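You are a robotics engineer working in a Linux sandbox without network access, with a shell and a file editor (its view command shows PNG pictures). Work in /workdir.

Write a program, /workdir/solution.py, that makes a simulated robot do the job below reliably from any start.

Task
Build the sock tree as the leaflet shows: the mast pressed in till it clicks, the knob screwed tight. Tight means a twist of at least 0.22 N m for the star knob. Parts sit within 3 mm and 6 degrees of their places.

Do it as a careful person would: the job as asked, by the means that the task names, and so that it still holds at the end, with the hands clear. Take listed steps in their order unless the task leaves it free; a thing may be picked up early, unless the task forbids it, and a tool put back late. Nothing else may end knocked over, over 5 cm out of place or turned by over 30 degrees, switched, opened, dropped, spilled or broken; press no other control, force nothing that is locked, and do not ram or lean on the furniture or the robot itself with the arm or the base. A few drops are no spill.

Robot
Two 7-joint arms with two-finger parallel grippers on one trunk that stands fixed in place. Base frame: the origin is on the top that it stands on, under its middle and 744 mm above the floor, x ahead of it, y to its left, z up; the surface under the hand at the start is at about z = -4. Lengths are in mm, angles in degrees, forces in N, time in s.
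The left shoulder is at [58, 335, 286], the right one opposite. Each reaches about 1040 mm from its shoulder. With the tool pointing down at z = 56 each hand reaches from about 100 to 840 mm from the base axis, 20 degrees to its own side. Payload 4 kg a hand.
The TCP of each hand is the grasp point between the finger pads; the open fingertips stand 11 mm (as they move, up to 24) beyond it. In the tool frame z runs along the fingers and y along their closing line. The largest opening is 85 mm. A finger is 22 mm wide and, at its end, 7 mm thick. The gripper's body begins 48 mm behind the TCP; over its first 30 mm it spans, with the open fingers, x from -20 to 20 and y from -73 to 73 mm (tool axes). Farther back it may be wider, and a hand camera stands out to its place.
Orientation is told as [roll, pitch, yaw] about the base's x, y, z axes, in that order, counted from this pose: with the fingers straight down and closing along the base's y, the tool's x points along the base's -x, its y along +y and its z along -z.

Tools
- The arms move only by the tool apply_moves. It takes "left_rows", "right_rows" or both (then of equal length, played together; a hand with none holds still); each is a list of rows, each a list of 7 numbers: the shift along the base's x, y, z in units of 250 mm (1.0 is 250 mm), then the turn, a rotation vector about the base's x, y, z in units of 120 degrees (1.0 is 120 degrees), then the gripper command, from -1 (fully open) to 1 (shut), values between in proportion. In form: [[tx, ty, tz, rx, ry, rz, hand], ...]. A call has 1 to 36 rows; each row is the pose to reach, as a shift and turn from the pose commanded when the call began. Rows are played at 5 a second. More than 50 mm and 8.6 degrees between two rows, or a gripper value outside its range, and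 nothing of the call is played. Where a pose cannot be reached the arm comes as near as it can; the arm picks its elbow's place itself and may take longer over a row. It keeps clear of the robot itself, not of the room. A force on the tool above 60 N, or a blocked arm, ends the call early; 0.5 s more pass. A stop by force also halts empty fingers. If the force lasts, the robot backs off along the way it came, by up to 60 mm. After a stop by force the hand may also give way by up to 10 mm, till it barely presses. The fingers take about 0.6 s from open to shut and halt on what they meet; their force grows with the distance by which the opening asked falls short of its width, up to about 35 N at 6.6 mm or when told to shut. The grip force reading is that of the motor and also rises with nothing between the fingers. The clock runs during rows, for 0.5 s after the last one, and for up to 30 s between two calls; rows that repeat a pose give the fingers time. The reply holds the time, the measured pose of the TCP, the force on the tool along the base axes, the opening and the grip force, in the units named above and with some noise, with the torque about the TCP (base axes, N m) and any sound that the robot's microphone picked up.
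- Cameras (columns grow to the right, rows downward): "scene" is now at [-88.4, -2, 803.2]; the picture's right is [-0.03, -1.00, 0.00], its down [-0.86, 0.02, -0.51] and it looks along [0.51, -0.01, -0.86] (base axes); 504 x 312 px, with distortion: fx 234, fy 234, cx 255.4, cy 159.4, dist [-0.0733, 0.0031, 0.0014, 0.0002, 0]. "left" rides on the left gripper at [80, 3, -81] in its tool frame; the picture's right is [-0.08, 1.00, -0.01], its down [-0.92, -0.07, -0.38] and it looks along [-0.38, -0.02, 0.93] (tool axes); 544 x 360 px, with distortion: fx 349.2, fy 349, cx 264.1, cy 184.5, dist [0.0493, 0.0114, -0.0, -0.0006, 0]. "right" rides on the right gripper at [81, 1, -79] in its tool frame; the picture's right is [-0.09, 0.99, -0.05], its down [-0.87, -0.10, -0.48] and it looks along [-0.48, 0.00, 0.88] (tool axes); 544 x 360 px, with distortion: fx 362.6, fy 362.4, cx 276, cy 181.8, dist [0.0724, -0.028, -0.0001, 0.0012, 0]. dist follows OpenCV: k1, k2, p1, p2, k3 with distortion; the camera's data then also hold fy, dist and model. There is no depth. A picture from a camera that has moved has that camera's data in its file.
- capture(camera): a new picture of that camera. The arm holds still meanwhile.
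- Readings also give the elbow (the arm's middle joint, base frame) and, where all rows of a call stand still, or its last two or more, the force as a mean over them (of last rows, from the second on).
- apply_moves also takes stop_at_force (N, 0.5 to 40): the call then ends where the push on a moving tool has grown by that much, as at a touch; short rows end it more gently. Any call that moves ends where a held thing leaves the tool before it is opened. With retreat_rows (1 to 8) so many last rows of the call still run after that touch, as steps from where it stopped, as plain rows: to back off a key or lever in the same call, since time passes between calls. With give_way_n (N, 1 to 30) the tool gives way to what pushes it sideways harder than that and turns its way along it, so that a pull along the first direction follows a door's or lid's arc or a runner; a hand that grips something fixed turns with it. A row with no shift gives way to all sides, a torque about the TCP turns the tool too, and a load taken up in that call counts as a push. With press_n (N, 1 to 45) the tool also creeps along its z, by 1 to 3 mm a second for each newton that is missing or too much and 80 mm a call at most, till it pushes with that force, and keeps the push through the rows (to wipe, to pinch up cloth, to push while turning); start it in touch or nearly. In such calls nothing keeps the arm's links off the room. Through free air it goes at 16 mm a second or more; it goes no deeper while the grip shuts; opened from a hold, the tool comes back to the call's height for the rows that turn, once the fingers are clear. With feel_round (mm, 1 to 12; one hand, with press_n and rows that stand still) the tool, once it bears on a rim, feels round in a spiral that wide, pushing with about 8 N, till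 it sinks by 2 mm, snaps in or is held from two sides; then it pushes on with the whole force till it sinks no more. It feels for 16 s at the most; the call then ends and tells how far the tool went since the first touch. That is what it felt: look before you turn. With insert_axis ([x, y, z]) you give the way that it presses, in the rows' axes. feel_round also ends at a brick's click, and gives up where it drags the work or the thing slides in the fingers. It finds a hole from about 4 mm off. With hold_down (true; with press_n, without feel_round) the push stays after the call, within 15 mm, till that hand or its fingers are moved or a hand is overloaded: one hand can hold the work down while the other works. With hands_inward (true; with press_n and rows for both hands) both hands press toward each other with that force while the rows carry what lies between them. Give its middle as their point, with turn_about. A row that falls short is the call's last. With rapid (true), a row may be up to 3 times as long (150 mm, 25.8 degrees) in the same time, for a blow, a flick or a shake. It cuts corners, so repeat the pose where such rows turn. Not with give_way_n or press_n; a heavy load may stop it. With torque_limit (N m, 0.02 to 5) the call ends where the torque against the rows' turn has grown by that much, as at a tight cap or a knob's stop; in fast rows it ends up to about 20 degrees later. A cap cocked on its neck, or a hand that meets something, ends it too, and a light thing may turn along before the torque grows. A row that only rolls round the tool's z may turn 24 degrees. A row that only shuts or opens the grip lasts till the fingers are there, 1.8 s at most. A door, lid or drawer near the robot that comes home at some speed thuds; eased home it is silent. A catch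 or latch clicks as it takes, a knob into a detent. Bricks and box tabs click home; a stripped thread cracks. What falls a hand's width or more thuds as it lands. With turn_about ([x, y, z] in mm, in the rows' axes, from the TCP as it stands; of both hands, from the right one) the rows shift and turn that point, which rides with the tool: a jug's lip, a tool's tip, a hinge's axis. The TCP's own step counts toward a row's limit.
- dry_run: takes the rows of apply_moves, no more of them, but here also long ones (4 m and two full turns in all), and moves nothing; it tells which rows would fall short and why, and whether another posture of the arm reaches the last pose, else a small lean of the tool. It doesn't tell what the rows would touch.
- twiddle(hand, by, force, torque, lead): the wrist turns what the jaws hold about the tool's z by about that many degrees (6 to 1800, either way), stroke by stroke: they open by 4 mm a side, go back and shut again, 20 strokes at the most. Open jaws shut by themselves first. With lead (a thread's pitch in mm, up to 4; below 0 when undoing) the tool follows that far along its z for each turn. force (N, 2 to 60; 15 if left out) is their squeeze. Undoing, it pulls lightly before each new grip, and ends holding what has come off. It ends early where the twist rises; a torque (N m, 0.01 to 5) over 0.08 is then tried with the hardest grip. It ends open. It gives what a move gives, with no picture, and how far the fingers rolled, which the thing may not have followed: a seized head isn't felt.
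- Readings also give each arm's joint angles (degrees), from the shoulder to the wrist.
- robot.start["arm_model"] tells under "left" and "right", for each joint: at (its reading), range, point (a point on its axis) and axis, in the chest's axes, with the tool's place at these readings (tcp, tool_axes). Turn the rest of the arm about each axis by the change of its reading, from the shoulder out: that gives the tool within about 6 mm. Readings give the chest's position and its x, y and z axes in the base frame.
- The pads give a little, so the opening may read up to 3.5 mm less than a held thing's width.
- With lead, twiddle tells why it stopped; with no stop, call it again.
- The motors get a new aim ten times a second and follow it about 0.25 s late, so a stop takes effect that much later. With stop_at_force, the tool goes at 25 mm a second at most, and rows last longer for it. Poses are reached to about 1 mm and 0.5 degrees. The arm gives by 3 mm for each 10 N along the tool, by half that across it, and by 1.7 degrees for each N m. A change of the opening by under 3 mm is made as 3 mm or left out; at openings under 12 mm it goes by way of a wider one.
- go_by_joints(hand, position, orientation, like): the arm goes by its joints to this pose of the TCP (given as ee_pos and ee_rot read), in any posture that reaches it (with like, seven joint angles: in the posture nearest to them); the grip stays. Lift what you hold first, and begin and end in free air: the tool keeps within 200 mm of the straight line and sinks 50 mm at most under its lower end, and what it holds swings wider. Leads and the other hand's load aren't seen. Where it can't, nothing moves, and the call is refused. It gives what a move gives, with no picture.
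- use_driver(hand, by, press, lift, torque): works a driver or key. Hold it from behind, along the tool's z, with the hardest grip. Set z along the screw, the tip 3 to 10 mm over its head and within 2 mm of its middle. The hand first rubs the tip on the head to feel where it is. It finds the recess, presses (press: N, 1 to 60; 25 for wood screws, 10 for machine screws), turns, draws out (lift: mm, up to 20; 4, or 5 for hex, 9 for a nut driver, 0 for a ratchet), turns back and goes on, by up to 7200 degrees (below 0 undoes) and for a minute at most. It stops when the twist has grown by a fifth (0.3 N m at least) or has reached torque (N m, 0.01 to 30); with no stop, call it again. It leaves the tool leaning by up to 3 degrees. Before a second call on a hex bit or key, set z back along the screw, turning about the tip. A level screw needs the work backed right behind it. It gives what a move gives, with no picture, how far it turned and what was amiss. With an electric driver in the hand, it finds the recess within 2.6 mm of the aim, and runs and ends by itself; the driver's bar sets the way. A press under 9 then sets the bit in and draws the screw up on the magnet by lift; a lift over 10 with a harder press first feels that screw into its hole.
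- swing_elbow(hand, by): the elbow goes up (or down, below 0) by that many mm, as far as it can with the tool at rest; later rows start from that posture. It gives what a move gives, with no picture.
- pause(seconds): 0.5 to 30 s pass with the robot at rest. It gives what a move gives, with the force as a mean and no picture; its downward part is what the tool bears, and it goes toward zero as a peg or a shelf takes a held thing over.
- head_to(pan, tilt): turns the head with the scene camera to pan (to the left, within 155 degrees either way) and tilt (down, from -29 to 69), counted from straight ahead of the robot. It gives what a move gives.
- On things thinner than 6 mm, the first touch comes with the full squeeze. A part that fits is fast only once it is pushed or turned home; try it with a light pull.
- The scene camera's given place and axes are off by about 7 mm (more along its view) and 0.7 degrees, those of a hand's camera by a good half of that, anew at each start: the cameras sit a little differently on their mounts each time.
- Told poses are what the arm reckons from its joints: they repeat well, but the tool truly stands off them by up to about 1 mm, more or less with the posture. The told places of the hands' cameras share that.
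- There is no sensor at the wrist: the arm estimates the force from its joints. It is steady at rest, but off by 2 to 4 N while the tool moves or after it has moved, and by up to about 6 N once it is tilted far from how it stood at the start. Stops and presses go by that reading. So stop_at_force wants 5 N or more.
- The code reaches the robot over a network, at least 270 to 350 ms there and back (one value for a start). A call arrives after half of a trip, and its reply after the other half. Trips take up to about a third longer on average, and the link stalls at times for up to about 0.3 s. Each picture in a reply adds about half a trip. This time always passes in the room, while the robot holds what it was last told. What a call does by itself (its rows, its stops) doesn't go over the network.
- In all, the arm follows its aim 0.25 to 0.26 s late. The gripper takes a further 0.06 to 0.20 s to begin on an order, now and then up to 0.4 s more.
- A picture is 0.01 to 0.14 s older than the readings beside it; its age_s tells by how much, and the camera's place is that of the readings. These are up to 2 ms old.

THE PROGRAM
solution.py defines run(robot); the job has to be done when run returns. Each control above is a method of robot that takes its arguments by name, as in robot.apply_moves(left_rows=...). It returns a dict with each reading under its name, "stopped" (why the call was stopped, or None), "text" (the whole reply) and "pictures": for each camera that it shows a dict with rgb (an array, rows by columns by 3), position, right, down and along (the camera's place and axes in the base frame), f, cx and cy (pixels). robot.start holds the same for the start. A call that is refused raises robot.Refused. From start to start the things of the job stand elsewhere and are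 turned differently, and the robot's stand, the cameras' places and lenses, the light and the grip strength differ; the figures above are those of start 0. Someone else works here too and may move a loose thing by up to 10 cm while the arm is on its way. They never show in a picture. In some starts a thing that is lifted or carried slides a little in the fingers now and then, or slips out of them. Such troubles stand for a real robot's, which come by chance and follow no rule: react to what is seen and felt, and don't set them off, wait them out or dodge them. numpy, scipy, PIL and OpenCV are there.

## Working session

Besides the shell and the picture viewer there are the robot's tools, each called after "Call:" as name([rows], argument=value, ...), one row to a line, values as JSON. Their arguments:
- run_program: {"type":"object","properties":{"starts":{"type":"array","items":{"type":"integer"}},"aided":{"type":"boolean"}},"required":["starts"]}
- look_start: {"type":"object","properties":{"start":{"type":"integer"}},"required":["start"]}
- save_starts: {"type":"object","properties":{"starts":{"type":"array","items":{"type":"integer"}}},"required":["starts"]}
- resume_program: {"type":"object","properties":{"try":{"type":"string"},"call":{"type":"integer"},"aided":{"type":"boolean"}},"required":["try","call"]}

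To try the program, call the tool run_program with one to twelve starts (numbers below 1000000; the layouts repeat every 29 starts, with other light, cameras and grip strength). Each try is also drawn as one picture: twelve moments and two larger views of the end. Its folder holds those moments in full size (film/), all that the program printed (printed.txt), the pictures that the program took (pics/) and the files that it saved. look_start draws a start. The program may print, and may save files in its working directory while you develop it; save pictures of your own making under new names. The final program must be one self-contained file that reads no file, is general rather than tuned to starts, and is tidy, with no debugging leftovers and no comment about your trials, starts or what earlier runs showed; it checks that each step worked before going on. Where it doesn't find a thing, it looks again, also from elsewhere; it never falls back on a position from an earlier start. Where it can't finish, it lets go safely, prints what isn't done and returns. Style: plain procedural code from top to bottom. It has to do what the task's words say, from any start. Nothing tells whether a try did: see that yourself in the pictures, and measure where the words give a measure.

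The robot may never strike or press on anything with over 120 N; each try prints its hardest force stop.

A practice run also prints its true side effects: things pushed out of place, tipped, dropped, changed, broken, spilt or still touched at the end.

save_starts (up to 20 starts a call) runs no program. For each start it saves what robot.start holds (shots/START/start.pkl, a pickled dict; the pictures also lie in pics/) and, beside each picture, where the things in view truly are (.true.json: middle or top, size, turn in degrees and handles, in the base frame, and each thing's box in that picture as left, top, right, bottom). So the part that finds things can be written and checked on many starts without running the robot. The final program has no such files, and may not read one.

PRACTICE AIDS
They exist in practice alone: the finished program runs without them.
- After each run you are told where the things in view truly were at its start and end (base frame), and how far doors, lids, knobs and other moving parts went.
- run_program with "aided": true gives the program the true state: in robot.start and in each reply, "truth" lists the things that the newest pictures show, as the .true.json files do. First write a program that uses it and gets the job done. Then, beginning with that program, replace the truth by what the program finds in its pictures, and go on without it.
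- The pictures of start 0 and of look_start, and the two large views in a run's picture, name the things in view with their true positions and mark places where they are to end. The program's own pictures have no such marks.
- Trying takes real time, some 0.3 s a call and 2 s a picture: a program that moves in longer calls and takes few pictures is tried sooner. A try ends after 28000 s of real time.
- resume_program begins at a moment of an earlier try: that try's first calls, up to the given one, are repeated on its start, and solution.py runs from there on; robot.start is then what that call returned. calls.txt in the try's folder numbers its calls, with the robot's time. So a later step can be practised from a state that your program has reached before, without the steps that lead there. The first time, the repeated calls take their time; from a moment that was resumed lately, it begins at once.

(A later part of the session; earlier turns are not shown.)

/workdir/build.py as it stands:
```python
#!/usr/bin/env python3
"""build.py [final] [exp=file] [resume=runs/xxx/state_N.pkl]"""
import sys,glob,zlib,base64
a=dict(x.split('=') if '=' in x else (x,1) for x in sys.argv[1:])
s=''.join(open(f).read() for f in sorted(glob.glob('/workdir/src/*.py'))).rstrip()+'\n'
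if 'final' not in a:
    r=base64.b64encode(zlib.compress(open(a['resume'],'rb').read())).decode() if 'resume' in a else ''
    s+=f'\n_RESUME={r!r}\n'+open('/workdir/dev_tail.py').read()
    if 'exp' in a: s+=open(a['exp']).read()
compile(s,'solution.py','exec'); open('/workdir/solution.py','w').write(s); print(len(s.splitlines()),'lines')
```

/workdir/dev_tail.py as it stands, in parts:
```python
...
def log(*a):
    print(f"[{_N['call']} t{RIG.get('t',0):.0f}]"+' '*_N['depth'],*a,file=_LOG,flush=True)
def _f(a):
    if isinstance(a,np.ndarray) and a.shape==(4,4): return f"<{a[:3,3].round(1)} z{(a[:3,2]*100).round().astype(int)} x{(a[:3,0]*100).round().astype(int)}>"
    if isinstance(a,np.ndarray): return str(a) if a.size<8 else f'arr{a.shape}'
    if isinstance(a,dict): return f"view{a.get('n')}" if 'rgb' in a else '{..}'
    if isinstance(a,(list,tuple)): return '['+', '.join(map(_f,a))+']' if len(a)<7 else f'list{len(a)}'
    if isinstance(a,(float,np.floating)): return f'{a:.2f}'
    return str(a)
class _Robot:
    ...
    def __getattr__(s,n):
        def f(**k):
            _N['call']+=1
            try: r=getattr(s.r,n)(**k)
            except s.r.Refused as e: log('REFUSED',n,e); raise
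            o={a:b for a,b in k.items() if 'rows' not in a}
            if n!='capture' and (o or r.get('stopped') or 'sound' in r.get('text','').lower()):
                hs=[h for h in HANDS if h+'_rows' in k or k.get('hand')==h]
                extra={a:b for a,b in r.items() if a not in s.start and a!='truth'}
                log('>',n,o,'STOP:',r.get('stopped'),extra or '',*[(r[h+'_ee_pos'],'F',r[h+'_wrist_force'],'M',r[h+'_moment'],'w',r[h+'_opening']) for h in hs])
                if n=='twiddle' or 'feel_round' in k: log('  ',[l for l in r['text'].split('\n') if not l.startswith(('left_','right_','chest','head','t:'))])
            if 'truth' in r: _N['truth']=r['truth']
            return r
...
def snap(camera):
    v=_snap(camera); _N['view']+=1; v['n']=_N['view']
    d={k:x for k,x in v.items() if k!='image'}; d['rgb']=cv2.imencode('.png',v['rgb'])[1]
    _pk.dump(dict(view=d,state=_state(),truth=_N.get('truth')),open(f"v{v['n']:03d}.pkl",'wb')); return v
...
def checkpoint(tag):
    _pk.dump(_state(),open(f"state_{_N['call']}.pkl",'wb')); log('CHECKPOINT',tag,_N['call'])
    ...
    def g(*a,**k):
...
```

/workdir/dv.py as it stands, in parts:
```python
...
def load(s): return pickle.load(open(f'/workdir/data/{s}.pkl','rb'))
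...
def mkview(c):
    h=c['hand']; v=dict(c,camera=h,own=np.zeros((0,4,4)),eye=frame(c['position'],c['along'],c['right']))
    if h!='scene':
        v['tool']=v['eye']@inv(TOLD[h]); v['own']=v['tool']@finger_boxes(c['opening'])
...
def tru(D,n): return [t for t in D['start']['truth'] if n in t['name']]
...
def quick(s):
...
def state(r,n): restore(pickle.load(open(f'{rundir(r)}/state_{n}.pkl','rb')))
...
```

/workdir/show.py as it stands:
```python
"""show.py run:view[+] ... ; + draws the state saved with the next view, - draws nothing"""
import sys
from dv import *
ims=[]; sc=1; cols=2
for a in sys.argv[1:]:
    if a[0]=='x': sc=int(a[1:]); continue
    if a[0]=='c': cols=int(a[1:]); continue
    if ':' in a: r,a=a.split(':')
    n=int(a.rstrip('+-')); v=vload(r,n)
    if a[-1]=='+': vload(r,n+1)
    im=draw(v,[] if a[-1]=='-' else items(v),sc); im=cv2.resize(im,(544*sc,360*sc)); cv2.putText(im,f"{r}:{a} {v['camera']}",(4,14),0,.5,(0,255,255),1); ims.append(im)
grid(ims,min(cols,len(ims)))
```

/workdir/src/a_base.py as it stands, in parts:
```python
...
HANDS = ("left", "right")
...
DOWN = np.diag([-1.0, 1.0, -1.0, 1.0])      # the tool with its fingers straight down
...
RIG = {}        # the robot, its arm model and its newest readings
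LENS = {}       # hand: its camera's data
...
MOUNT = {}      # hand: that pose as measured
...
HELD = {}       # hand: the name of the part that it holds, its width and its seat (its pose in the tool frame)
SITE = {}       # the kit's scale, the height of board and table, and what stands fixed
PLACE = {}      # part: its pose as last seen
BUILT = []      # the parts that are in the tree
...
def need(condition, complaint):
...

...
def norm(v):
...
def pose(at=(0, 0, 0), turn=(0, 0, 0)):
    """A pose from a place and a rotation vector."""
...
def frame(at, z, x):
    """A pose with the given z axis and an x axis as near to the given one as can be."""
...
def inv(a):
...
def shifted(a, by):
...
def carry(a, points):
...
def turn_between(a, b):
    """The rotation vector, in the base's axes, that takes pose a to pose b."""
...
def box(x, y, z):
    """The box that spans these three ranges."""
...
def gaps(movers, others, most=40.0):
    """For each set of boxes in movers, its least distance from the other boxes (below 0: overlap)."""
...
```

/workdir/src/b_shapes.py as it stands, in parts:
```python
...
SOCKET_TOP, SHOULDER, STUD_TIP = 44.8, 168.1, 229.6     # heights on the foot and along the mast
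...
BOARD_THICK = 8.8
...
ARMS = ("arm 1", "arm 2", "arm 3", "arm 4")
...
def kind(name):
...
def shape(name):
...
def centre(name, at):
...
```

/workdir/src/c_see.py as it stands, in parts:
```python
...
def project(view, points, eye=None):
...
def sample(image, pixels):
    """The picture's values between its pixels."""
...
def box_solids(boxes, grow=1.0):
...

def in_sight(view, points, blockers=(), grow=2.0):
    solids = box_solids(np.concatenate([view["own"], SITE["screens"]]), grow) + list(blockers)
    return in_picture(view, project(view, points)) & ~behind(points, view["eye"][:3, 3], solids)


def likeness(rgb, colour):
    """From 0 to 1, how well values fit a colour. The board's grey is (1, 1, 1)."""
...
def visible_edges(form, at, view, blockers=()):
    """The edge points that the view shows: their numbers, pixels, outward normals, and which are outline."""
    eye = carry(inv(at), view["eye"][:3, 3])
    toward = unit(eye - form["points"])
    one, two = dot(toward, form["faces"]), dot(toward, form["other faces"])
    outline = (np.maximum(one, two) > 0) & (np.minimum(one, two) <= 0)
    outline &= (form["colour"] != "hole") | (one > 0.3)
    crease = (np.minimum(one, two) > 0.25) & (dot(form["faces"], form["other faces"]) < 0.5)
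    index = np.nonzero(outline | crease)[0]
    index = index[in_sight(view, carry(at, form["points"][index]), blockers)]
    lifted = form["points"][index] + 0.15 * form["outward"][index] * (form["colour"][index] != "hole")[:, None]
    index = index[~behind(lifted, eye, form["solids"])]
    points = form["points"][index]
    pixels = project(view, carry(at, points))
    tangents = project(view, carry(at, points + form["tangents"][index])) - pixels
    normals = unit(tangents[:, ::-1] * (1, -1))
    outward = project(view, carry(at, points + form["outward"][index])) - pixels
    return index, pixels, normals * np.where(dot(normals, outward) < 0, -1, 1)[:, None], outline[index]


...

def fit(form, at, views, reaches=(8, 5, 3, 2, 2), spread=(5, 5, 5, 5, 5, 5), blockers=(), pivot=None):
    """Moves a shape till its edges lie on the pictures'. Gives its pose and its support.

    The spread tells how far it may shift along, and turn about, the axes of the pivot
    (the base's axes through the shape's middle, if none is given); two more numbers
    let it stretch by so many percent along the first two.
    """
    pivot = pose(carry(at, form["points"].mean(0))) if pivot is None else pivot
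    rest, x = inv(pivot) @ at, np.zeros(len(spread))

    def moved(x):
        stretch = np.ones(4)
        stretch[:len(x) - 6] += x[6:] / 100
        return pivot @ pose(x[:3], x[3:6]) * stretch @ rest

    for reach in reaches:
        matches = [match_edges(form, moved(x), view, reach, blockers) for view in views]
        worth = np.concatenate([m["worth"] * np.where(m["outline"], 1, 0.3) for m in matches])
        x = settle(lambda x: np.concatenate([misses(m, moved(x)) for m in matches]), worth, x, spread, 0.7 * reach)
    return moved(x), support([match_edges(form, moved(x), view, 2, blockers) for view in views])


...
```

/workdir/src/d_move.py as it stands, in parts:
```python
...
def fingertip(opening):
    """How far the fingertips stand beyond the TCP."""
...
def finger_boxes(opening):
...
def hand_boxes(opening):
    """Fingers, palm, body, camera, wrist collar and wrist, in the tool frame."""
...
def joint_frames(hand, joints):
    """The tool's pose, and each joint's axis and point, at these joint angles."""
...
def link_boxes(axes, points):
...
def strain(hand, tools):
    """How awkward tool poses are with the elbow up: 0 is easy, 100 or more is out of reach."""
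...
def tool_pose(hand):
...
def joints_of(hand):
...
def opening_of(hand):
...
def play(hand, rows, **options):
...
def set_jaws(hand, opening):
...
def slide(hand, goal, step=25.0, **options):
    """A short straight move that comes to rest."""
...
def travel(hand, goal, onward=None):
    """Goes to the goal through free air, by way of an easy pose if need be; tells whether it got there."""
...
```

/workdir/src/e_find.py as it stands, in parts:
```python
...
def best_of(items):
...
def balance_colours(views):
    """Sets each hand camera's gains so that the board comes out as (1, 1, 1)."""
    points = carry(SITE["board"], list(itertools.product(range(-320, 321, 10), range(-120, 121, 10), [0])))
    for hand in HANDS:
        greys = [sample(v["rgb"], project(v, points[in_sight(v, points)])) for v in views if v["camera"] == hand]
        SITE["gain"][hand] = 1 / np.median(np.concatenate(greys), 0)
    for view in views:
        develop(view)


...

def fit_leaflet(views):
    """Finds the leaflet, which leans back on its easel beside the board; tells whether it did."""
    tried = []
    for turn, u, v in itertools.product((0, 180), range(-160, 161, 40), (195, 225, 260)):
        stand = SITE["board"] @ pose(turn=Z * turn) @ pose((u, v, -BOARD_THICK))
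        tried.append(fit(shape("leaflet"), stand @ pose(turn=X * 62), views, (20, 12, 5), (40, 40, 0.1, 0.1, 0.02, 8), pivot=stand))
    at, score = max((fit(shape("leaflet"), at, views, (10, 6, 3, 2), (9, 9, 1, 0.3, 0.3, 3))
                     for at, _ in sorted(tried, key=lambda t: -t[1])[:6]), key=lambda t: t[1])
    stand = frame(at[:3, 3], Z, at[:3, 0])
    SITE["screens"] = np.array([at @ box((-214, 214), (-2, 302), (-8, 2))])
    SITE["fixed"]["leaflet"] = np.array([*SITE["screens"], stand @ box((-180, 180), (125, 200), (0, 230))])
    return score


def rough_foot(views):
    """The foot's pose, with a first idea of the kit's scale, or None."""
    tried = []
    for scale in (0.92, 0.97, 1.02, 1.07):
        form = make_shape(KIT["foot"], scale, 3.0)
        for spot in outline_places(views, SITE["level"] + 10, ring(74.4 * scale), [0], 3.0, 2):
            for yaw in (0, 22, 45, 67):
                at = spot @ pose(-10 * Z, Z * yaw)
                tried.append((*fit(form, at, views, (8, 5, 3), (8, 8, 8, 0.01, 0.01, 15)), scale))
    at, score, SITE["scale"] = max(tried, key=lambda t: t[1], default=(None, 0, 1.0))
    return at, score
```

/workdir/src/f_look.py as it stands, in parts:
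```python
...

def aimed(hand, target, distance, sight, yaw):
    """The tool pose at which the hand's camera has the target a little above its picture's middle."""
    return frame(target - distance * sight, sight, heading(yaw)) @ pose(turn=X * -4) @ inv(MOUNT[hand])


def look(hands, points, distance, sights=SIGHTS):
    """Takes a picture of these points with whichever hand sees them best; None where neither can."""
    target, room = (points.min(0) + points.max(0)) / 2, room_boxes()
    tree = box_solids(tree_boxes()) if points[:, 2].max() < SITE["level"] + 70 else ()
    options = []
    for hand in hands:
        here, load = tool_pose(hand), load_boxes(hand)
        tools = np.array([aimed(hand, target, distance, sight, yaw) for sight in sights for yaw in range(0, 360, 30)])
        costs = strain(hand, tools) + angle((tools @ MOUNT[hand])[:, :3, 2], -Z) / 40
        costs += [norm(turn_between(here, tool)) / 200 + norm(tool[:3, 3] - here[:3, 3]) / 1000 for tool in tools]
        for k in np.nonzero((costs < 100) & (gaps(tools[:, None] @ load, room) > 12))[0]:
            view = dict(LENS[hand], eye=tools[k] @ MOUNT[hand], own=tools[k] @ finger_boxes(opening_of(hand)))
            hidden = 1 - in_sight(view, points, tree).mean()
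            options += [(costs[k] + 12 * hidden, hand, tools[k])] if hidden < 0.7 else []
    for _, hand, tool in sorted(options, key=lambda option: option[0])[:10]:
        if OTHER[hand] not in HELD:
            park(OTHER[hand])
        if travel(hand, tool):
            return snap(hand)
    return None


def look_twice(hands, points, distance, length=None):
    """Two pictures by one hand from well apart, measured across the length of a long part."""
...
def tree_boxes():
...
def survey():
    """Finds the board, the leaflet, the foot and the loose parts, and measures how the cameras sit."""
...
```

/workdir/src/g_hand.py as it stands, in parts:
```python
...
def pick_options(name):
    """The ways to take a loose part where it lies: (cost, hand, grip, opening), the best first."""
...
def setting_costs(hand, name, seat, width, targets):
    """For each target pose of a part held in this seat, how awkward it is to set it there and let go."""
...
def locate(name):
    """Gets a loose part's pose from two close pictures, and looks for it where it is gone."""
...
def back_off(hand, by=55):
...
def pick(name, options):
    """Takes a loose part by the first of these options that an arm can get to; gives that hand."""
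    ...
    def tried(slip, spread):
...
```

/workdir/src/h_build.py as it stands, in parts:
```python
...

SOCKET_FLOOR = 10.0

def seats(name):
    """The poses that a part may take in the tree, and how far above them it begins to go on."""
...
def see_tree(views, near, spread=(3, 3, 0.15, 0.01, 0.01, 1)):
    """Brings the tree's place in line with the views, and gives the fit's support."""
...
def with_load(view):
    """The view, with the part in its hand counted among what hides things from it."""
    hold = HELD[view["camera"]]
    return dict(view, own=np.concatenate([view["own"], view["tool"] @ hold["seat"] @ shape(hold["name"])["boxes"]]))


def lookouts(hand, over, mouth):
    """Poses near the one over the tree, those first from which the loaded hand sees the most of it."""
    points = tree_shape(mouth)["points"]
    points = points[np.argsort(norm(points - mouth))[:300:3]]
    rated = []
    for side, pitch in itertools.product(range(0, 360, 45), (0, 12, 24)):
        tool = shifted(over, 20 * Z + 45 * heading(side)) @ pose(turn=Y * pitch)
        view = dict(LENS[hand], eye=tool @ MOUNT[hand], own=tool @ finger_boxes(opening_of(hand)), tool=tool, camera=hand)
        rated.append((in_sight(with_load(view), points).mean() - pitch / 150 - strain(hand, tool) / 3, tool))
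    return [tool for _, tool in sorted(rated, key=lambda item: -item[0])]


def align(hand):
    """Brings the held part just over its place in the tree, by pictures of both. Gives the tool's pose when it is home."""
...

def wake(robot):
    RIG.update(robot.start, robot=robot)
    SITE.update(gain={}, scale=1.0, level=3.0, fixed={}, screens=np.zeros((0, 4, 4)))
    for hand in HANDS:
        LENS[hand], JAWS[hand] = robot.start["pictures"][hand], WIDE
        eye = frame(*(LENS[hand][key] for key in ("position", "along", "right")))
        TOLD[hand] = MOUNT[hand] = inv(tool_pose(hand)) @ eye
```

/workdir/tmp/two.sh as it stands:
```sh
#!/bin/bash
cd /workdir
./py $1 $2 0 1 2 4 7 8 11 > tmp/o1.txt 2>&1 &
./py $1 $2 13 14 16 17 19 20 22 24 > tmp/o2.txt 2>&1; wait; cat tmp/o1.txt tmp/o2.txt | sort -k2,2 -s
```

```bash
cd /workdir && sed -i "s/extra={a:b for a,b in r.items() if a not in s.start and a!='truth'}/extra={a:b for a,b in r.items() if a not in s.start and a!='truth' and 'allow a turn' not in a and 'stopped in' not in a and 'so far' not in a}/" dev_tail.py && for s in 7 13; do sed -n '/align(/,$p' runs/012_start$s/log.txt | grep -v CHECKP | sed 's/"[a-z]* joints allow[^]]*\]//' | cut -c1-620 | head -40; done
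```

```text
[50 t155] align(right)
[52 t159]  see_held(right, [view21]) -> 0.50 
[52 t159]  see_tree([view21], [ 499.6 -120.4   28.4]) -> 0.64 
[54 t161]  see_held(right, [view22]) -> 0.54 
[54 t161]  see_tree([view21, view22], [ 499.6 -120.4   28.4]) -> 0.66 
[55 t164] -> <[ 498.1 -108.7   93.6] z[  9 -71 -70] x[ -8  70 -71]>
[55 t164] seat change <[-0.  -0.1  0. ] z[  1   0 100] x[100  -1  -1]> foot [-0.2 -0.1 -0. ]
[56 t164] truth [([500.0, -119.0, 171.0], 96.0, 0, [48.0, 293.0])] [ 499.3 -119.9  171.6] [([500.0, -120.0, 23.0], 7.0, 0, [-1.0, 47.0])]
[57 t164] > apply_moves {'stop_at_force': 7} STOP: stopped in row 25 (right hand): the force on the tool changed by as much as was asked; the commanded pose now lies on the row's line, as far along as the tool got {, 'stopped in row 25 (right hand)': "the force on the tool changed by as much as was asked; the commanded pose now lies on the row's line, as far along as the tool got"} ([498.2, -109.0, 102.2], 'F', [-1.2, -0.1, 1.0], 'M', [-0.15, -0.21, 0.19], 'w', 21.2)
[57 t170] left to go [ 0.1 -0.3  8.6]
[58 t170] [([500.0, -119.0, 139.0], 97.0, 0, [17.0, 261.0])]
[59 t170] > apply_moves {'press_n': 15, 'feel_round': 2, 'insert_axis': [0, 0, -1]} STOP: None {'left_mean force': [-0.2, 0.52, -0.87], 'right_mean force': [-2.55, -0.4, 6.56], , 'the right tool went since the first touch': [0.6, -0.2, 0.0]} ([499.0, -109.2, 102.1], 'F', [-4.9, -0.5, 6.4], 'M', [-0.05, 0.01, 0.12], 'w', 21.2)
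[59 t170]    [", 'the right tool went since the first touch: [0.6, -0.2, 0.0]']
[59 t188] left to go [ 0.9 -0.5  8.5]
[60 t188] [([500.0, -120.0, 139.0], 96.0, 0, [16.0, 261.0])] [([500.0, -120.0, 23.0], 7.0, 0, [-1.0, 47.0])]
[61 t188] > apply_moves {'press_n': 30, 'feel_round': 2, 'insert_axis': [0, 0, -1]} STOP: None {'left_mean force': [-0.23, 0.47, -0.79], 'right_mean force': [-4.2, 0.09, 6.75], , 'the right tool went since the first touch': [0.4, 0.0, 0.0]} ([499.5, -109.2, 102.0], 'F', [-5.9, 1.2, 6.7], 'M', [-0.15, 0.12, 0.2], 'w', 21.2)
[61 t188]    [", 'the right tool went since the first touch: [0.4, 0.0, 0.0]']
[61 t206] left to go [ 1.4 -0.5  8.4]
[62 t206] [([501.0, -120.0, 139.0], 96.0, 0, [16.0, 261.0])] [([500.0, -120.0, 23.0], 7.0, 0, [-1.0, 47.0])]
[63 t206] > apply_moves {'press_n': 45, 'feel_round': 2, 'insert_axis': [0, 0, -1]} STOP: None {'left_mean force': [-0.18, 0.41, -0.76], 'right_mean force': [-3.98, -0.12, 7.08], , 'the right tool went since the first touch': [0.4, 0.4, -0.1]} ([499.6, -108.8, 101.7], 'F', [-7.2, -3.5, 9.1], 'M', [-0.38, 0.07, 0.24], 'w', 21.2)
[63 t206]    [", 'the right tool went since the first touch: [0.4, 0.4, -0.1]']
[63 t224] left to go [ 1.5 -0.1  8.1]
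[64 t224] [([501.0, -119.0, 139.0], 96.0, 1, [16.0, 261.0])] [([501.0, -120.0, 23.0], 7.0, 0, [-1.0, 47.0])]
[67 t228] [([500.0, -121.0, 139.0], 96.0, 0, [17.0, 261.0])] [([501.0, -120.0, 23.0], 7.0, 0, [-1.0, 47.0])]
[49 t146] align(right)
[51 t150]  see_held(right, [view21]) -> 0.66 
[51 t150]  see_tree([view21], [553.8 -59.6  33.8]) -> 0.66 
[53 t152]  see_held(right, [view22]) -> 0.65 
[53 t152]  see_tree([view21, view22], [553.8 -59.6  33.8]) -> 0.65 
[54 t155] -> <[553.3 -72.6  92.7] z[  2  70 -71] x[ -2 -71 -70]>
[54 t155] seat change <[-2.   0.1 -1.1] z[ -1   0 100] x[100   0   1]> foot [-0.2 -0.1  0.3]
[55 t155] truth [([553.0, -59.0, 164.0], -91.0, 0, [53.0, 275.0])] [553.9 -59.7 165.1] [([553.0, -59.0, 29.0], 89.0, 0, [7.0, 50.0])]
[56 t155] > apply_moves {'stop_at_force': 7} STOP: stopped in row 24 (right hand): the force on the tool changed by as much as was asked; the commanded pose now lies on the row's line, as far along as the tool got {, 'stopped in row 24 (right hand)': "the force on the tool changed by as much as was asked; the commanded pose now lies on the row's line, as far along as the tool got"} ([553.3, -72.3, 100.4], 'F', [-0.5, -1.7, 2.5], 'M', [0.23, -0.34, -0.05], 'w', 19.2)
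[56 t161] left to go [0.  0.3 7.7]
[57 t161] [([553.0, -58.0, 134.0], -91.0, 0, [23.0, 245.0])]
[58 t161] > apply_moves {'press_n': 15, 'feel_round': 2, 'insert_axis': [0, 0, -1]} STOP: None {'left_mean force': [-1.71, 0.54, -1.49], 'right_mean force': [-0.69, -3.24, 8.38], , 'the right tool went since the first touch': [-0.6, 0.1, -0.2]} ([552.9, -72.2, 100.1], 'F', [1.8, -3.3, 9.1], 'M', [0.03, -0.53, 0.13], 'w', 19.2)
[58 t161]    [", 'the right tool went since the first touch: [-0.6, 0.1, -0.2]']
[58 t179] left to go [-0.4  0.4  7.4]
[59 t179] [([553.0, -58.0, 133.0], -92.0, 0, [22.0, 245.0])] [([553.0, -59.0, 29.0], 89.0, 0, [7.0, 50.0])]
[60 t179] > apply_moves {'press_n': 30, 'feel_round': 2, 'insert_axis': [0, 0, -1]} STOP: None {'left_mean force': [-1.76, 0.55, -1.46], 'right_mean force': [1.12, -2.46, 8.56], , 'the right tool went since the first touch': [0.1, -0.3, -1.0], 'heard': 'snap'} ([552.9, -72.3, 99.1], 'F', [2.8, -2.9, 9.2], 'M', [0.17, -0.41, 0.03], 'w', 19.2)
[60 t179]    [", 'the right tool went since the first touch: [0.1, -0.3, -1.0]', 'heard: snap']
[60 t196] left to go [-0.4  0.3  6.4]
[61 t196] [([553.0, -59.0, 133.0], -92.0, 0, [22.0, 244.0])] [([553.0, -59.0, 29.0], 89.0, 0, [7.0, 50.0])]
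[62 t196] > apply_moves {'press_n': 45, 'feel_round': 2, 'insert_axis': [0, 0, -1]} STOP: stopped in row 3 (right hand): it sank and bears again, or is held from two sides; the commanded pose is now the measured one {'left_mean force': [-1.73, 0.61, -1.44], 'right_mean force': [1.38, -1.56, 15.2], , 'the right tool went since the first touch': [-0.3, -1.9, -24.6], 'heard': 'pop', 'stopped in row 3 (right hand)': 'it sank and bears again, or is held from two sides; the commanded pose is now the measured one'} ([552.5, -74.5, 74.6], 'F', [0.3, -2.4, 2.2], 'M', [0.23, -0.16, 0.26], 'w', 19.2)
[62 t196]    [", 'the right tool went since the first touch: [-0.3, -1.9, -24.6]', 'heard: pop', 'stopped in row 3 (right hand): it sank and bears again, or is held from two sides; the commanded pose is now the measured one']
[62 t216] left to go [ -0.8  -1.9 -18.1]
[63 t216] [([552.0, -60.0, 133.0], -90.0, 0, [22.0, 244.0])] [([552.0, -60.0, 29.0], 90.0, 0, [7.0, 50.0])]
[66 t220] [([552.0, -60.0, 132.0], -90.0, 0, [21.0, 243.0])] [([552.0, -60.0, 29.0], 90.0, 0, [7.0, 50.0])]
```

View /workdir/runs/012_start0/film.png

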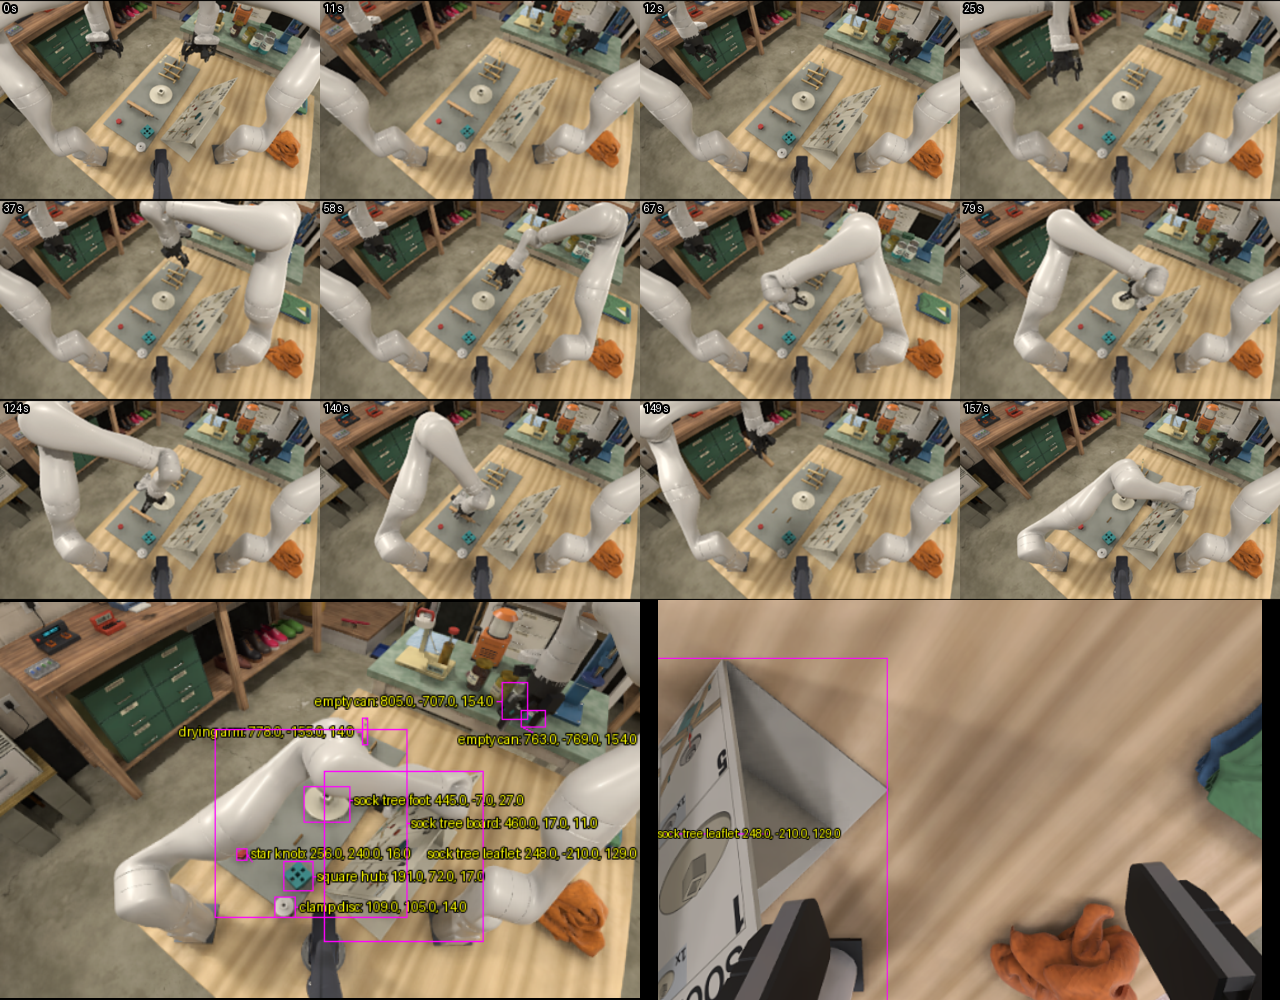

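```bash
cd /workdir && cat > tmp/t14.py <<'EOF'
import sys; sys.path.insert(0,'/workdir')
from dv import *
state('012_start0',53); h='left'; t=tool_pose(h); print(t[:3,3]); L=SITE['fixed']['leaflet']
print([round(gaps((t@b)[None,None],L[:1],99.)[0]) for b in hand_boxes(20)], [gaps(b[None,None],L[:1],99.) for b in link_boxes(*joint_frames(h,joints_of(h))[1:])])
top=carry(L[0],[[x,1,1] for x in np.linspace(-1,1,200)]); q=carry(inv(t),top); k=norm(q[:,:2]).argmin(); print(q[k],norm(q[k,:2]),top[k]); print(L[0][:3,3])
ax,pts=joint_frames(h,joints_of(h))[1:]; print(carry(inv(t),pts),ax[5]@t[:3,:3])
EOF
./py tmp/t14.py; ./py show.py 012_start0:21 012_start13:21+ 22+ 28-; ls runs/012_start0/film; python3 -c "
import cv2,glob
f=sorted(glob.glob('runs/012_start0/film/*'));a=cv2.imread('tmp/a.png')
ims=[cv2.imread(x) for x in f]; print([i.shape for i in ims][:3])
import numpy as np
row=np.hstack([cv2.resize(i[int(i.shape[0]*.1):int(i.shape[0]*.7),int(i.shape[1]*.3):int(i.shape[1]*.75)],(362,300)) for i in (ims[5],ims[8],ims[11])]); row=cv2.resize(row,(a.shape[1],300))
cv2.imwrite('tmp/a.png',np.vstack([a,row]))"
```

```text
[417.8 -45.9 157.7]
[99, 99, 99, 99, 99, 99, 99, 99, 99, 99, 99, 99, 99, 99] [array([99.]), array([99.])]
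[-292.7   -4.7  312.9] 292.7271752436161 [650.3 298.3 263. ]
[641.4 224.1 126.4]
[[ -65.7  506.1   93.5]
 [-180.2  500.    35.6]
 [-214.2  338.1  -94.5]
 [-244.1  183.5 -234.1]
 [ -82.2   62.8 -285.8]
 [  -0.5   -0.5 -309.6]
 [  -0.2   -0.1 -142.1]] [-0.6 -0.8  0. ]
00_0s.png
01_11s.png
02_12s.png
03_25s.png
04_37s.png
05_58s.png
06_67s.png
07_79s.png
08_124s.png
09_140s.png
10_149s.png
11_157s.png
[(400, 640, 3), (400, 640, 3), (400, 640, 3)]
```

View /workdir/tmp/a.png

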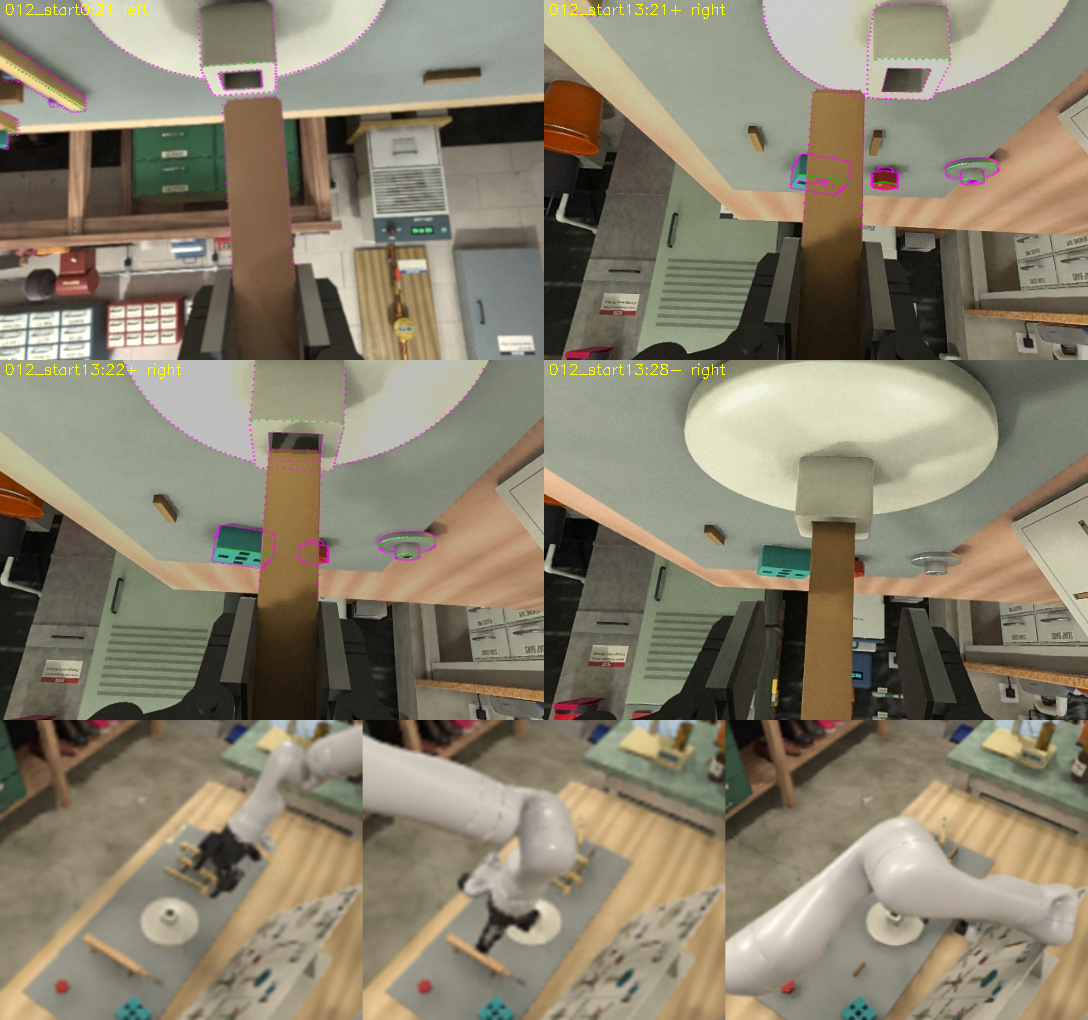

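```bash
cd /workdir && python3 - <<'EOF'
p='src/e_find.py'; s=open(p).read()
a=s.index("def fit_leaflet"); b=s.index("def rough_foot")
s=s[:a]+'''def fit_leaflet(views):
    """Finds the leaflet, which leans back beside the board, and notes it as a fixed thing. Gives its rating."""
    form = shape("leaflet")

    def rated(at, score):
        seen = np.any([in_sight(view, carry(at, form["points"])) for view in views], 0)
        return score * np.sqrt(seen.mean()), at

    SITE["screens"], tried = np.zeros((0, 4, 4)), []
    for turn, u, v in itertools.product((0, 180), range(-160, 161, 40), (195, 225, 260)):
        stand = SITE["board"] @ pose(turn=Z * turn) @ pose((u, v, -BOARD_THICK))
        tried.append(rated(*fit(form, stand @ pose(turn=X * 62), views, (20, 12, 5), (40, 40, 0.1, 0.1, 0.02, 8), stand)))
    tried.sort(key=lambda item: -item[0])
    score, at = best_of(rated(*fit(form, at, views, (10, 6, 3, 2), (9, 9, 1, 0.3, 0.3, 3))) for _, at in tried[:6])
    SITE["screens"] = np.array([at @ box((-214, 214), (-2, 302), (-8, 2))])
    SITE["fixed"]["leaflet"] = [SITE["screens"][0], at @ box((-235, 235), (110, 325), (-20, 14)),
                                frame(at[:3, 3], Z, at[:3, 0]) @ box((-235, 235), (125, 215), (0, 240))]
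    return score


'''+s[b:]
s=s.replace('''    """Sets each hand camera's gains so that the board comes out as (1, 1, 1)."""''','''    """Sets each camera's gains so that the board comes out as (1, 1, 1)."""''')
s=s.replace('''    for hand in HANDS:
        greys = [sample(v["rgb"], project(v, points[in_sight(v, points)])) for v in views if v["camera"] == hand]
        SITE["gain"][hand] =''','''    for camera in {view["camera"] for view in views}:
        greys = [sample(v["rgb"], project(v, points[in_sight(v, points)])) for v in views if v["camera"] == camera]
        SITE["gain"][camera] =''')
open(p,'w').write(s)
p='src/c_see.py'; s=open(p).read()
s=s.replace(", blockers=(), pivot=None",", pivot=None").replace(", blockers=(), grow=2.0","").replace(", blockers=()","").replace(", blockers)",")").replace(", grow) + list(blockers)",", 2.0)")
open(p,'w').write(s)
p='src/f_look.py'; s=open(p).read()
s=s.replace('''    tree = box_solids(tree_boxes()) if points[:, 2].max() < SITE["level"] + 70 else ()
''','''    tree = tree_boxes() if gaps(pose(target)[None, None], tree_boxes())[0] > 10 else tree_boxes()[:0]
''')
s=s.replace('''            view = dict(LENS[hand], eye=tools[k] @ MOUNT[hand], own=tools[k] @ finger_boxes(opening_of(hand)))
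            hidden = 1 - in_sight(view, points, tree).mean()
''','''            hidden = 1 - in_sight(blocked(view_from(hand, tools[k]), tree), points).mean()
''')
s=s.replace('''def aimed(''','''def view_from(hand, tool):
    """The view that a hand would have, without its picture."""
    return dict(LENS[hand], camera=hand, tool=tool, eye=tool @ MOUNT[hand], own=tool @ finger_boxes(opening_of(hand)))


def blocked(view, boxes):
    """The view, with more boxes counted among what hides things from it."""
    return dict(view, own=np.concatenate([view["own"], boxes]))


def aimed(''')
open(p,'w').write(s)
p='src/h_build.py'; s=open(p).read()
s=s.replace('''    return dict(view, own=np.concatenate([view["own"], view["tool"] @ hold["seat"] @ shape(hold["name"])["boxes"]]))''','''    return blocked(view, view["tool"] @ hold["seat"] @ shape(hold["name"])["boxes"])''')
s=s.replace('''        view = dict(LENS[hand], eye=tool @ MOUNT[hand], own=tool @ finger_boxes(opening_of(hand)), tool=tool, camera=hand)
''','').replace("in_sight(with_load(view), points).mean()","in_sight(with_load(view_from(hand, tool)), points).mean()")
open(p,'w').write(s)
EOF
grep -n blockers src/*.py; cat > tmp/t15.py <<'EOF'
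import sys; sys.path.insert(0,'/workdir')
from dv import *
import dv
for s in map(int,sys.argv[2:]):
    D,FV,SV,C=quick(s); sc=mkview(load(s)['scene'][1]); SITE['screens']=np.zeros((0,4,4)); balance_colours([sc]+SV); l=tru(D,'leaflet')[0]
    out=[]
    for V in (SV,SV+[sc]):
        rec=[]; f0=dv.fit
        def spy(*a,**k):
            r=f0(*a,**k); at=r[0]; seen=np.any([in_sight(v, carry(at, a[0]["points"])) for v in V], 0); rec.append((r[1]*seen.mean()**.5,norm(centre('leaflet',at)-l['centre']))); return r
        dv.fit=spy; q=fit_leaflet(V); dv.fit=f0
        out.append(f"{q:.2f} d{norm(SITE['screens'][0][:3,3]-l['centre']):.0f} wrong {max(a for a,d in rec if d>200):.2f}")
    print(s,'l',out)
EOF
tmp/two.sh tmp/t15.py x
```

```text
0 l ['0.46 d23 wrong 0.40', '0.61 d21 wrong 0.43']
1 l ['0.55 d22 wrong 0.40', '0.60 d21 wrong 0.41']
2 l ['0.56 d21 wrong 0.32', '0.52 d20 wrong 0.24']
4 l ['0.50 d22 wrong 0.32', '0.55 d22 wrong 0.35']
7 l ['0.47 d22 wrong 0.39', '0.56 d24 wrong 0.41']
8 l ['0.55 d22 wrong 0.44', '0.58 d21 wrong 0.46']
11 l ['0.51 d21 wrong 0.41', '0.56 d22 wrong 0.35']
13 l ['0.56 d22 wrong 0.40', '0.51 d22 wrong 0.33']
14 l ['0.51 d21 wrong 0.37', '0.53 d21 wrong 0.32']
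16 l ['0.52 d21 wrong 0.33', '0.60 d19 wrong 0.28']
17 l ['0.53 d21 wrong 0.33', '0.64 d21 wrong 0.31']
19 l ['0.51 d22 wrong 0.33', '0.43 d22 wrong 0.28']
20 l ['0.55 d22 wrong 0.35', '0.56 d24 wrong 0.32']
22 l ['0.51 d22 wrong 0.37', '0.58 d22 wrong 0.28']
24 l ['0.56 d21 wrong 0.41', '0.60 d21 wrong 0.29']
```

```bash
cd /workdir && python3 - <<'EOF'
p='src/e_find.py'; s=open(p).read()
s=s.replace('''        seen = np.any([in_sight(view, carry(at, form["points"])) for view in views], 0)
        return score * np.sqrt(seen.mean()), at
''','''        """A fit counts only as far as it has paper inside its rim and the table's wood outside."""
        inside, outside = (carry(at, form["points"] + by * form["faces"]) for by in (-10, 10))
        borne = [in_sight(view, outside) * likeness(sample(view["image"], project(view, inside)), "white")
                 * likeness(sample(view["image"], project(view, outside)), "wood") for view in views]
        return score * np.max(borne, 0).mean(), at
''')
open(p,'w').write(s)
s=open('tmp/t15.py').read()
s=s.replace('''seen=np.any([in_sight(v, carry(at, a[0]["points"])) for v in V], 0); rec.append((r[1]*seen.mean()**.5,''','''form=a[0]; inside, outside = (carry(at, form["points"] + by * form["faces"]) for by in (-10, 10)); seen=np.max([in_sight(view, outside) * likeness(sample(view["image"], project(view, inside)), "white")* likeness(sample(view["image"], project(view, outside)), "wood") for view in V], 0); rec.append((r[1]*seen.mean(),''')
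open('tmp/t15.py','w').write(s)
EOF
tmp/two.sh tmp/t15.py x
```

```text
0 l ['0.27 d23 wrong 0.19', '0.34 d21 wrong 0.26']
1 l ['0.40 d22 wrong 0.18', '0.44 d21 wrong 0.16']
2 l ['0.39 d21 wrong 0.14', '0.27 d20 wrong 0.10']
4 l ['0.30 d22 wrong 0.15', '0.28 d20 wrong 0.13']
7 l ['0.30 d22 wrong 0.22', '0.34 d24 wrong 0.23']
8 l ['0.32 d22 wrong 0.18', '0.32 d21 wrong 0.19']
11 l ['0.29 d21 wrong 0.19', '0.30 d22 wrong 0.16']
13 l ['0.39 d22 wrong 0.16', '0.31 d22 wrong 0.14']
14 l ['0.33 d21 wrong 0.17', '0.24 d21 wrong 0.10']
16 l ['0.29 d21 wrong 0.16', '0.31 d19 wrong 0.11']
17 l ['0.36 d21 wrong 0.18', '0.46 d21 wrong 0.17']
19 l ['0.30 d22 wrong 0.15', '0.19 d49 wrong 0.09']
20 l ['0.30 d22 wrong 0.14', '0.27 d24 wrong 0.14']
22 l ['0.29 d22 wrong 0.14', '0.29 d22 wrong 0.09']
24 l ['0.36 d21 wrong 0.19', '0.36 d21 wrong 0.16']
```

```bash
cd /workdir && python3 - <<'EOF'
p='src/e_find.py'; s=open(p).read()
assert "borne" in s
s=s.replace('''        return score * np.max(borne, 0).mean(), at
''','''        sides = carry(inv(SITE["board"]), [at[:3, 3], PLACE["foot"][:3, 3]])[:, 1]
        return score * np.max(borne, 0).mean() * (1 if sides.prod() > 0 else 0.6), at
''').replace('''"""A fit counts only as far as it has paper inside its rim and the table's wood outside."""''','''"""A fit counts as far as it has paper inside its rim and wood outside, and more behind the foot."""''')
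open(p,'w').write(s)
p='src/h_build.py'; s=open(p).read()
s=s.replace("SOCKET_FLOOR = 10.0","SOCKET_FLOOR = 15.0")
s=s.replace('''def wake(robot):''','''def to_go(hand, home):
    return tool_pose(hand)[2, 3] - home[2, 3]


def let_go(hand):
    """Opens the fingers a little and draws them back. The part is taken to stay where it is."""
    hold = HELD.pop(hand)
    PLACE[hold["name"]] = tool_pose(hand) @ hold["seat"]
    set_jaws(hand, hold["width"] + 12)
    back_off(hand)


def look_at_tree(name, hands=HANDS):
    """Takes two pictures of a part's place in the tree and finds the tree anew."""
    points = carry(PLACE[name], shape(name)["points"][::9])
    points = points[points[:, 2] > points[:, 2].max() - 90]
    views = look_twice(hands, points, 210)
    see_tree(views, points.mean(0), (5, 5, 1, 0.01, 0.01, 3))
    return views


def wake(robot):''')
open(p,'w').write(s)
EOF
cat > tmp/e3.py <<'EOF'
def tr(n):
    return [(t['centre'],t['yaw'],t.get('tilt'),t['foot_top_z']) for t in _N['truth'] if n in t['name']]
def direct(name):
    locate(name); T=seats(name)[0]
    O=[(c+setting_costs(h,name,inv(g['tool']),g['width'],T).min(),h,g,o) for c,h,g,o in pick_options(name) if g['fits']]
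    O=sorted([o for o in O if o[0]<100],key=lambda o:o[0]); log('options',len(O),[(float(round(o[0],1)),o[1]) for o in O[:3]])
    return pick(name,O)
def put(name,release=True):
    checkpoint(name); h=direct(name); log('w',opening_of(h),HELD[h]['width'],RIG[h+'_grip_force']); s0=HELD[h]['seat']; f0=PLACE['foot']
    home=align(h); log('seat change',_f(HELD[h]['seat']@inv(s0)),'foot',PLACE['foot'][:3,3]-f0[:3,3]); checkpoint('aligned')
    slide(h,shifted(home,-3*Z),1.5,stop_at_force=7); log('left to go',tool_pose(h)[:3,3]-home[:3,3]); snap(h); log(tr(kind(name)))
    if release:
        let_go(h); V=look_at_tree(name,[h]); at,q=fit(shape(name),PLACE[name],[blocked(v,tree_boxes()) for v in V]); log('refit',q,_f(inv(PLACE[name])@at),centre(name,at),tr(kind(name))); PLACE[name]=at; BUILT.append(name)
    return h,home
def experiment(robot):
    wake(robot); survey(); checkpoint('surveyed')
    h,_=put('mast'); s=SITE['scale']
    T=[pose(carry(PLACE['mast'],Z*(SHOULDER*s+fingertip(12)+3)))@pose(turn=Z*(y+np.degrees(np.arctan2(*PLACE['foot'][1::-1,0]))))@DOWN for y in range(0,360,90)]
    t=min(T,key=lambda t:strain(h,t)+norm(turn_between(t,tool_pose(h)))/200); set_jaws(h,34); need(travel(h,shifted(t,75*Z),t),'x'); slide(h,t,5,stop_at_force=9); set_jaws(h,0); snap(h)
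    for k in range(12):
        r=play(h,[row(h,-Z*.75),row(h,-Z*1.5),row(h,-Z*1.5),row(h,-Z*1.5)]); log('press',(tool_pose(h)[:3,3]-t[:3,3]),r[h+'_mean force'],r.get('heard'),r[h+'_opening'])
        if r[h+'_mean force'][2]>46 or r['stopped']: break
    snap(h); log(tr('mast'),tr('foot')); play(h,[row(h,Z*r[h+'_mean force'][2]*.3)]); set_jaws(h,34); back_off(h,75)
    V=look_at_tree('mast',[h]); at,q=fit(shape('mast'),PLACE['mast'],V); log('mast',q,_f(inv(PLACE['foot'])@at),tr('mast')); PLACE['mast']=at
    put('hub')
    for n in ARMS:
        if PLACE[n][2,2]>.9:
            try: put(n)
            except Trouble as e:
                if HELD: raise
EOF
./build.py exp=tmp/e3.py; cat > lg.sh <<'EOF'
#!/bin/bash
# lg.sh run from-pattern [width]
sed -n "/$2/,\$p" /workdir/runs/$1/log.txt | grep -v "CHECKP\|swing_elbow\| look(\|update_places\|^  File\|^    " | sed 's/; the commanded pose[^{(]*/ /; s/stopped in row/row/; s/the force on the tool changed by as much as was asked/touch/; s/np.float64//g' | cut -c1-${3:-230}
EOF
chmod +x lg.sh
```

```text
1501 lines
```

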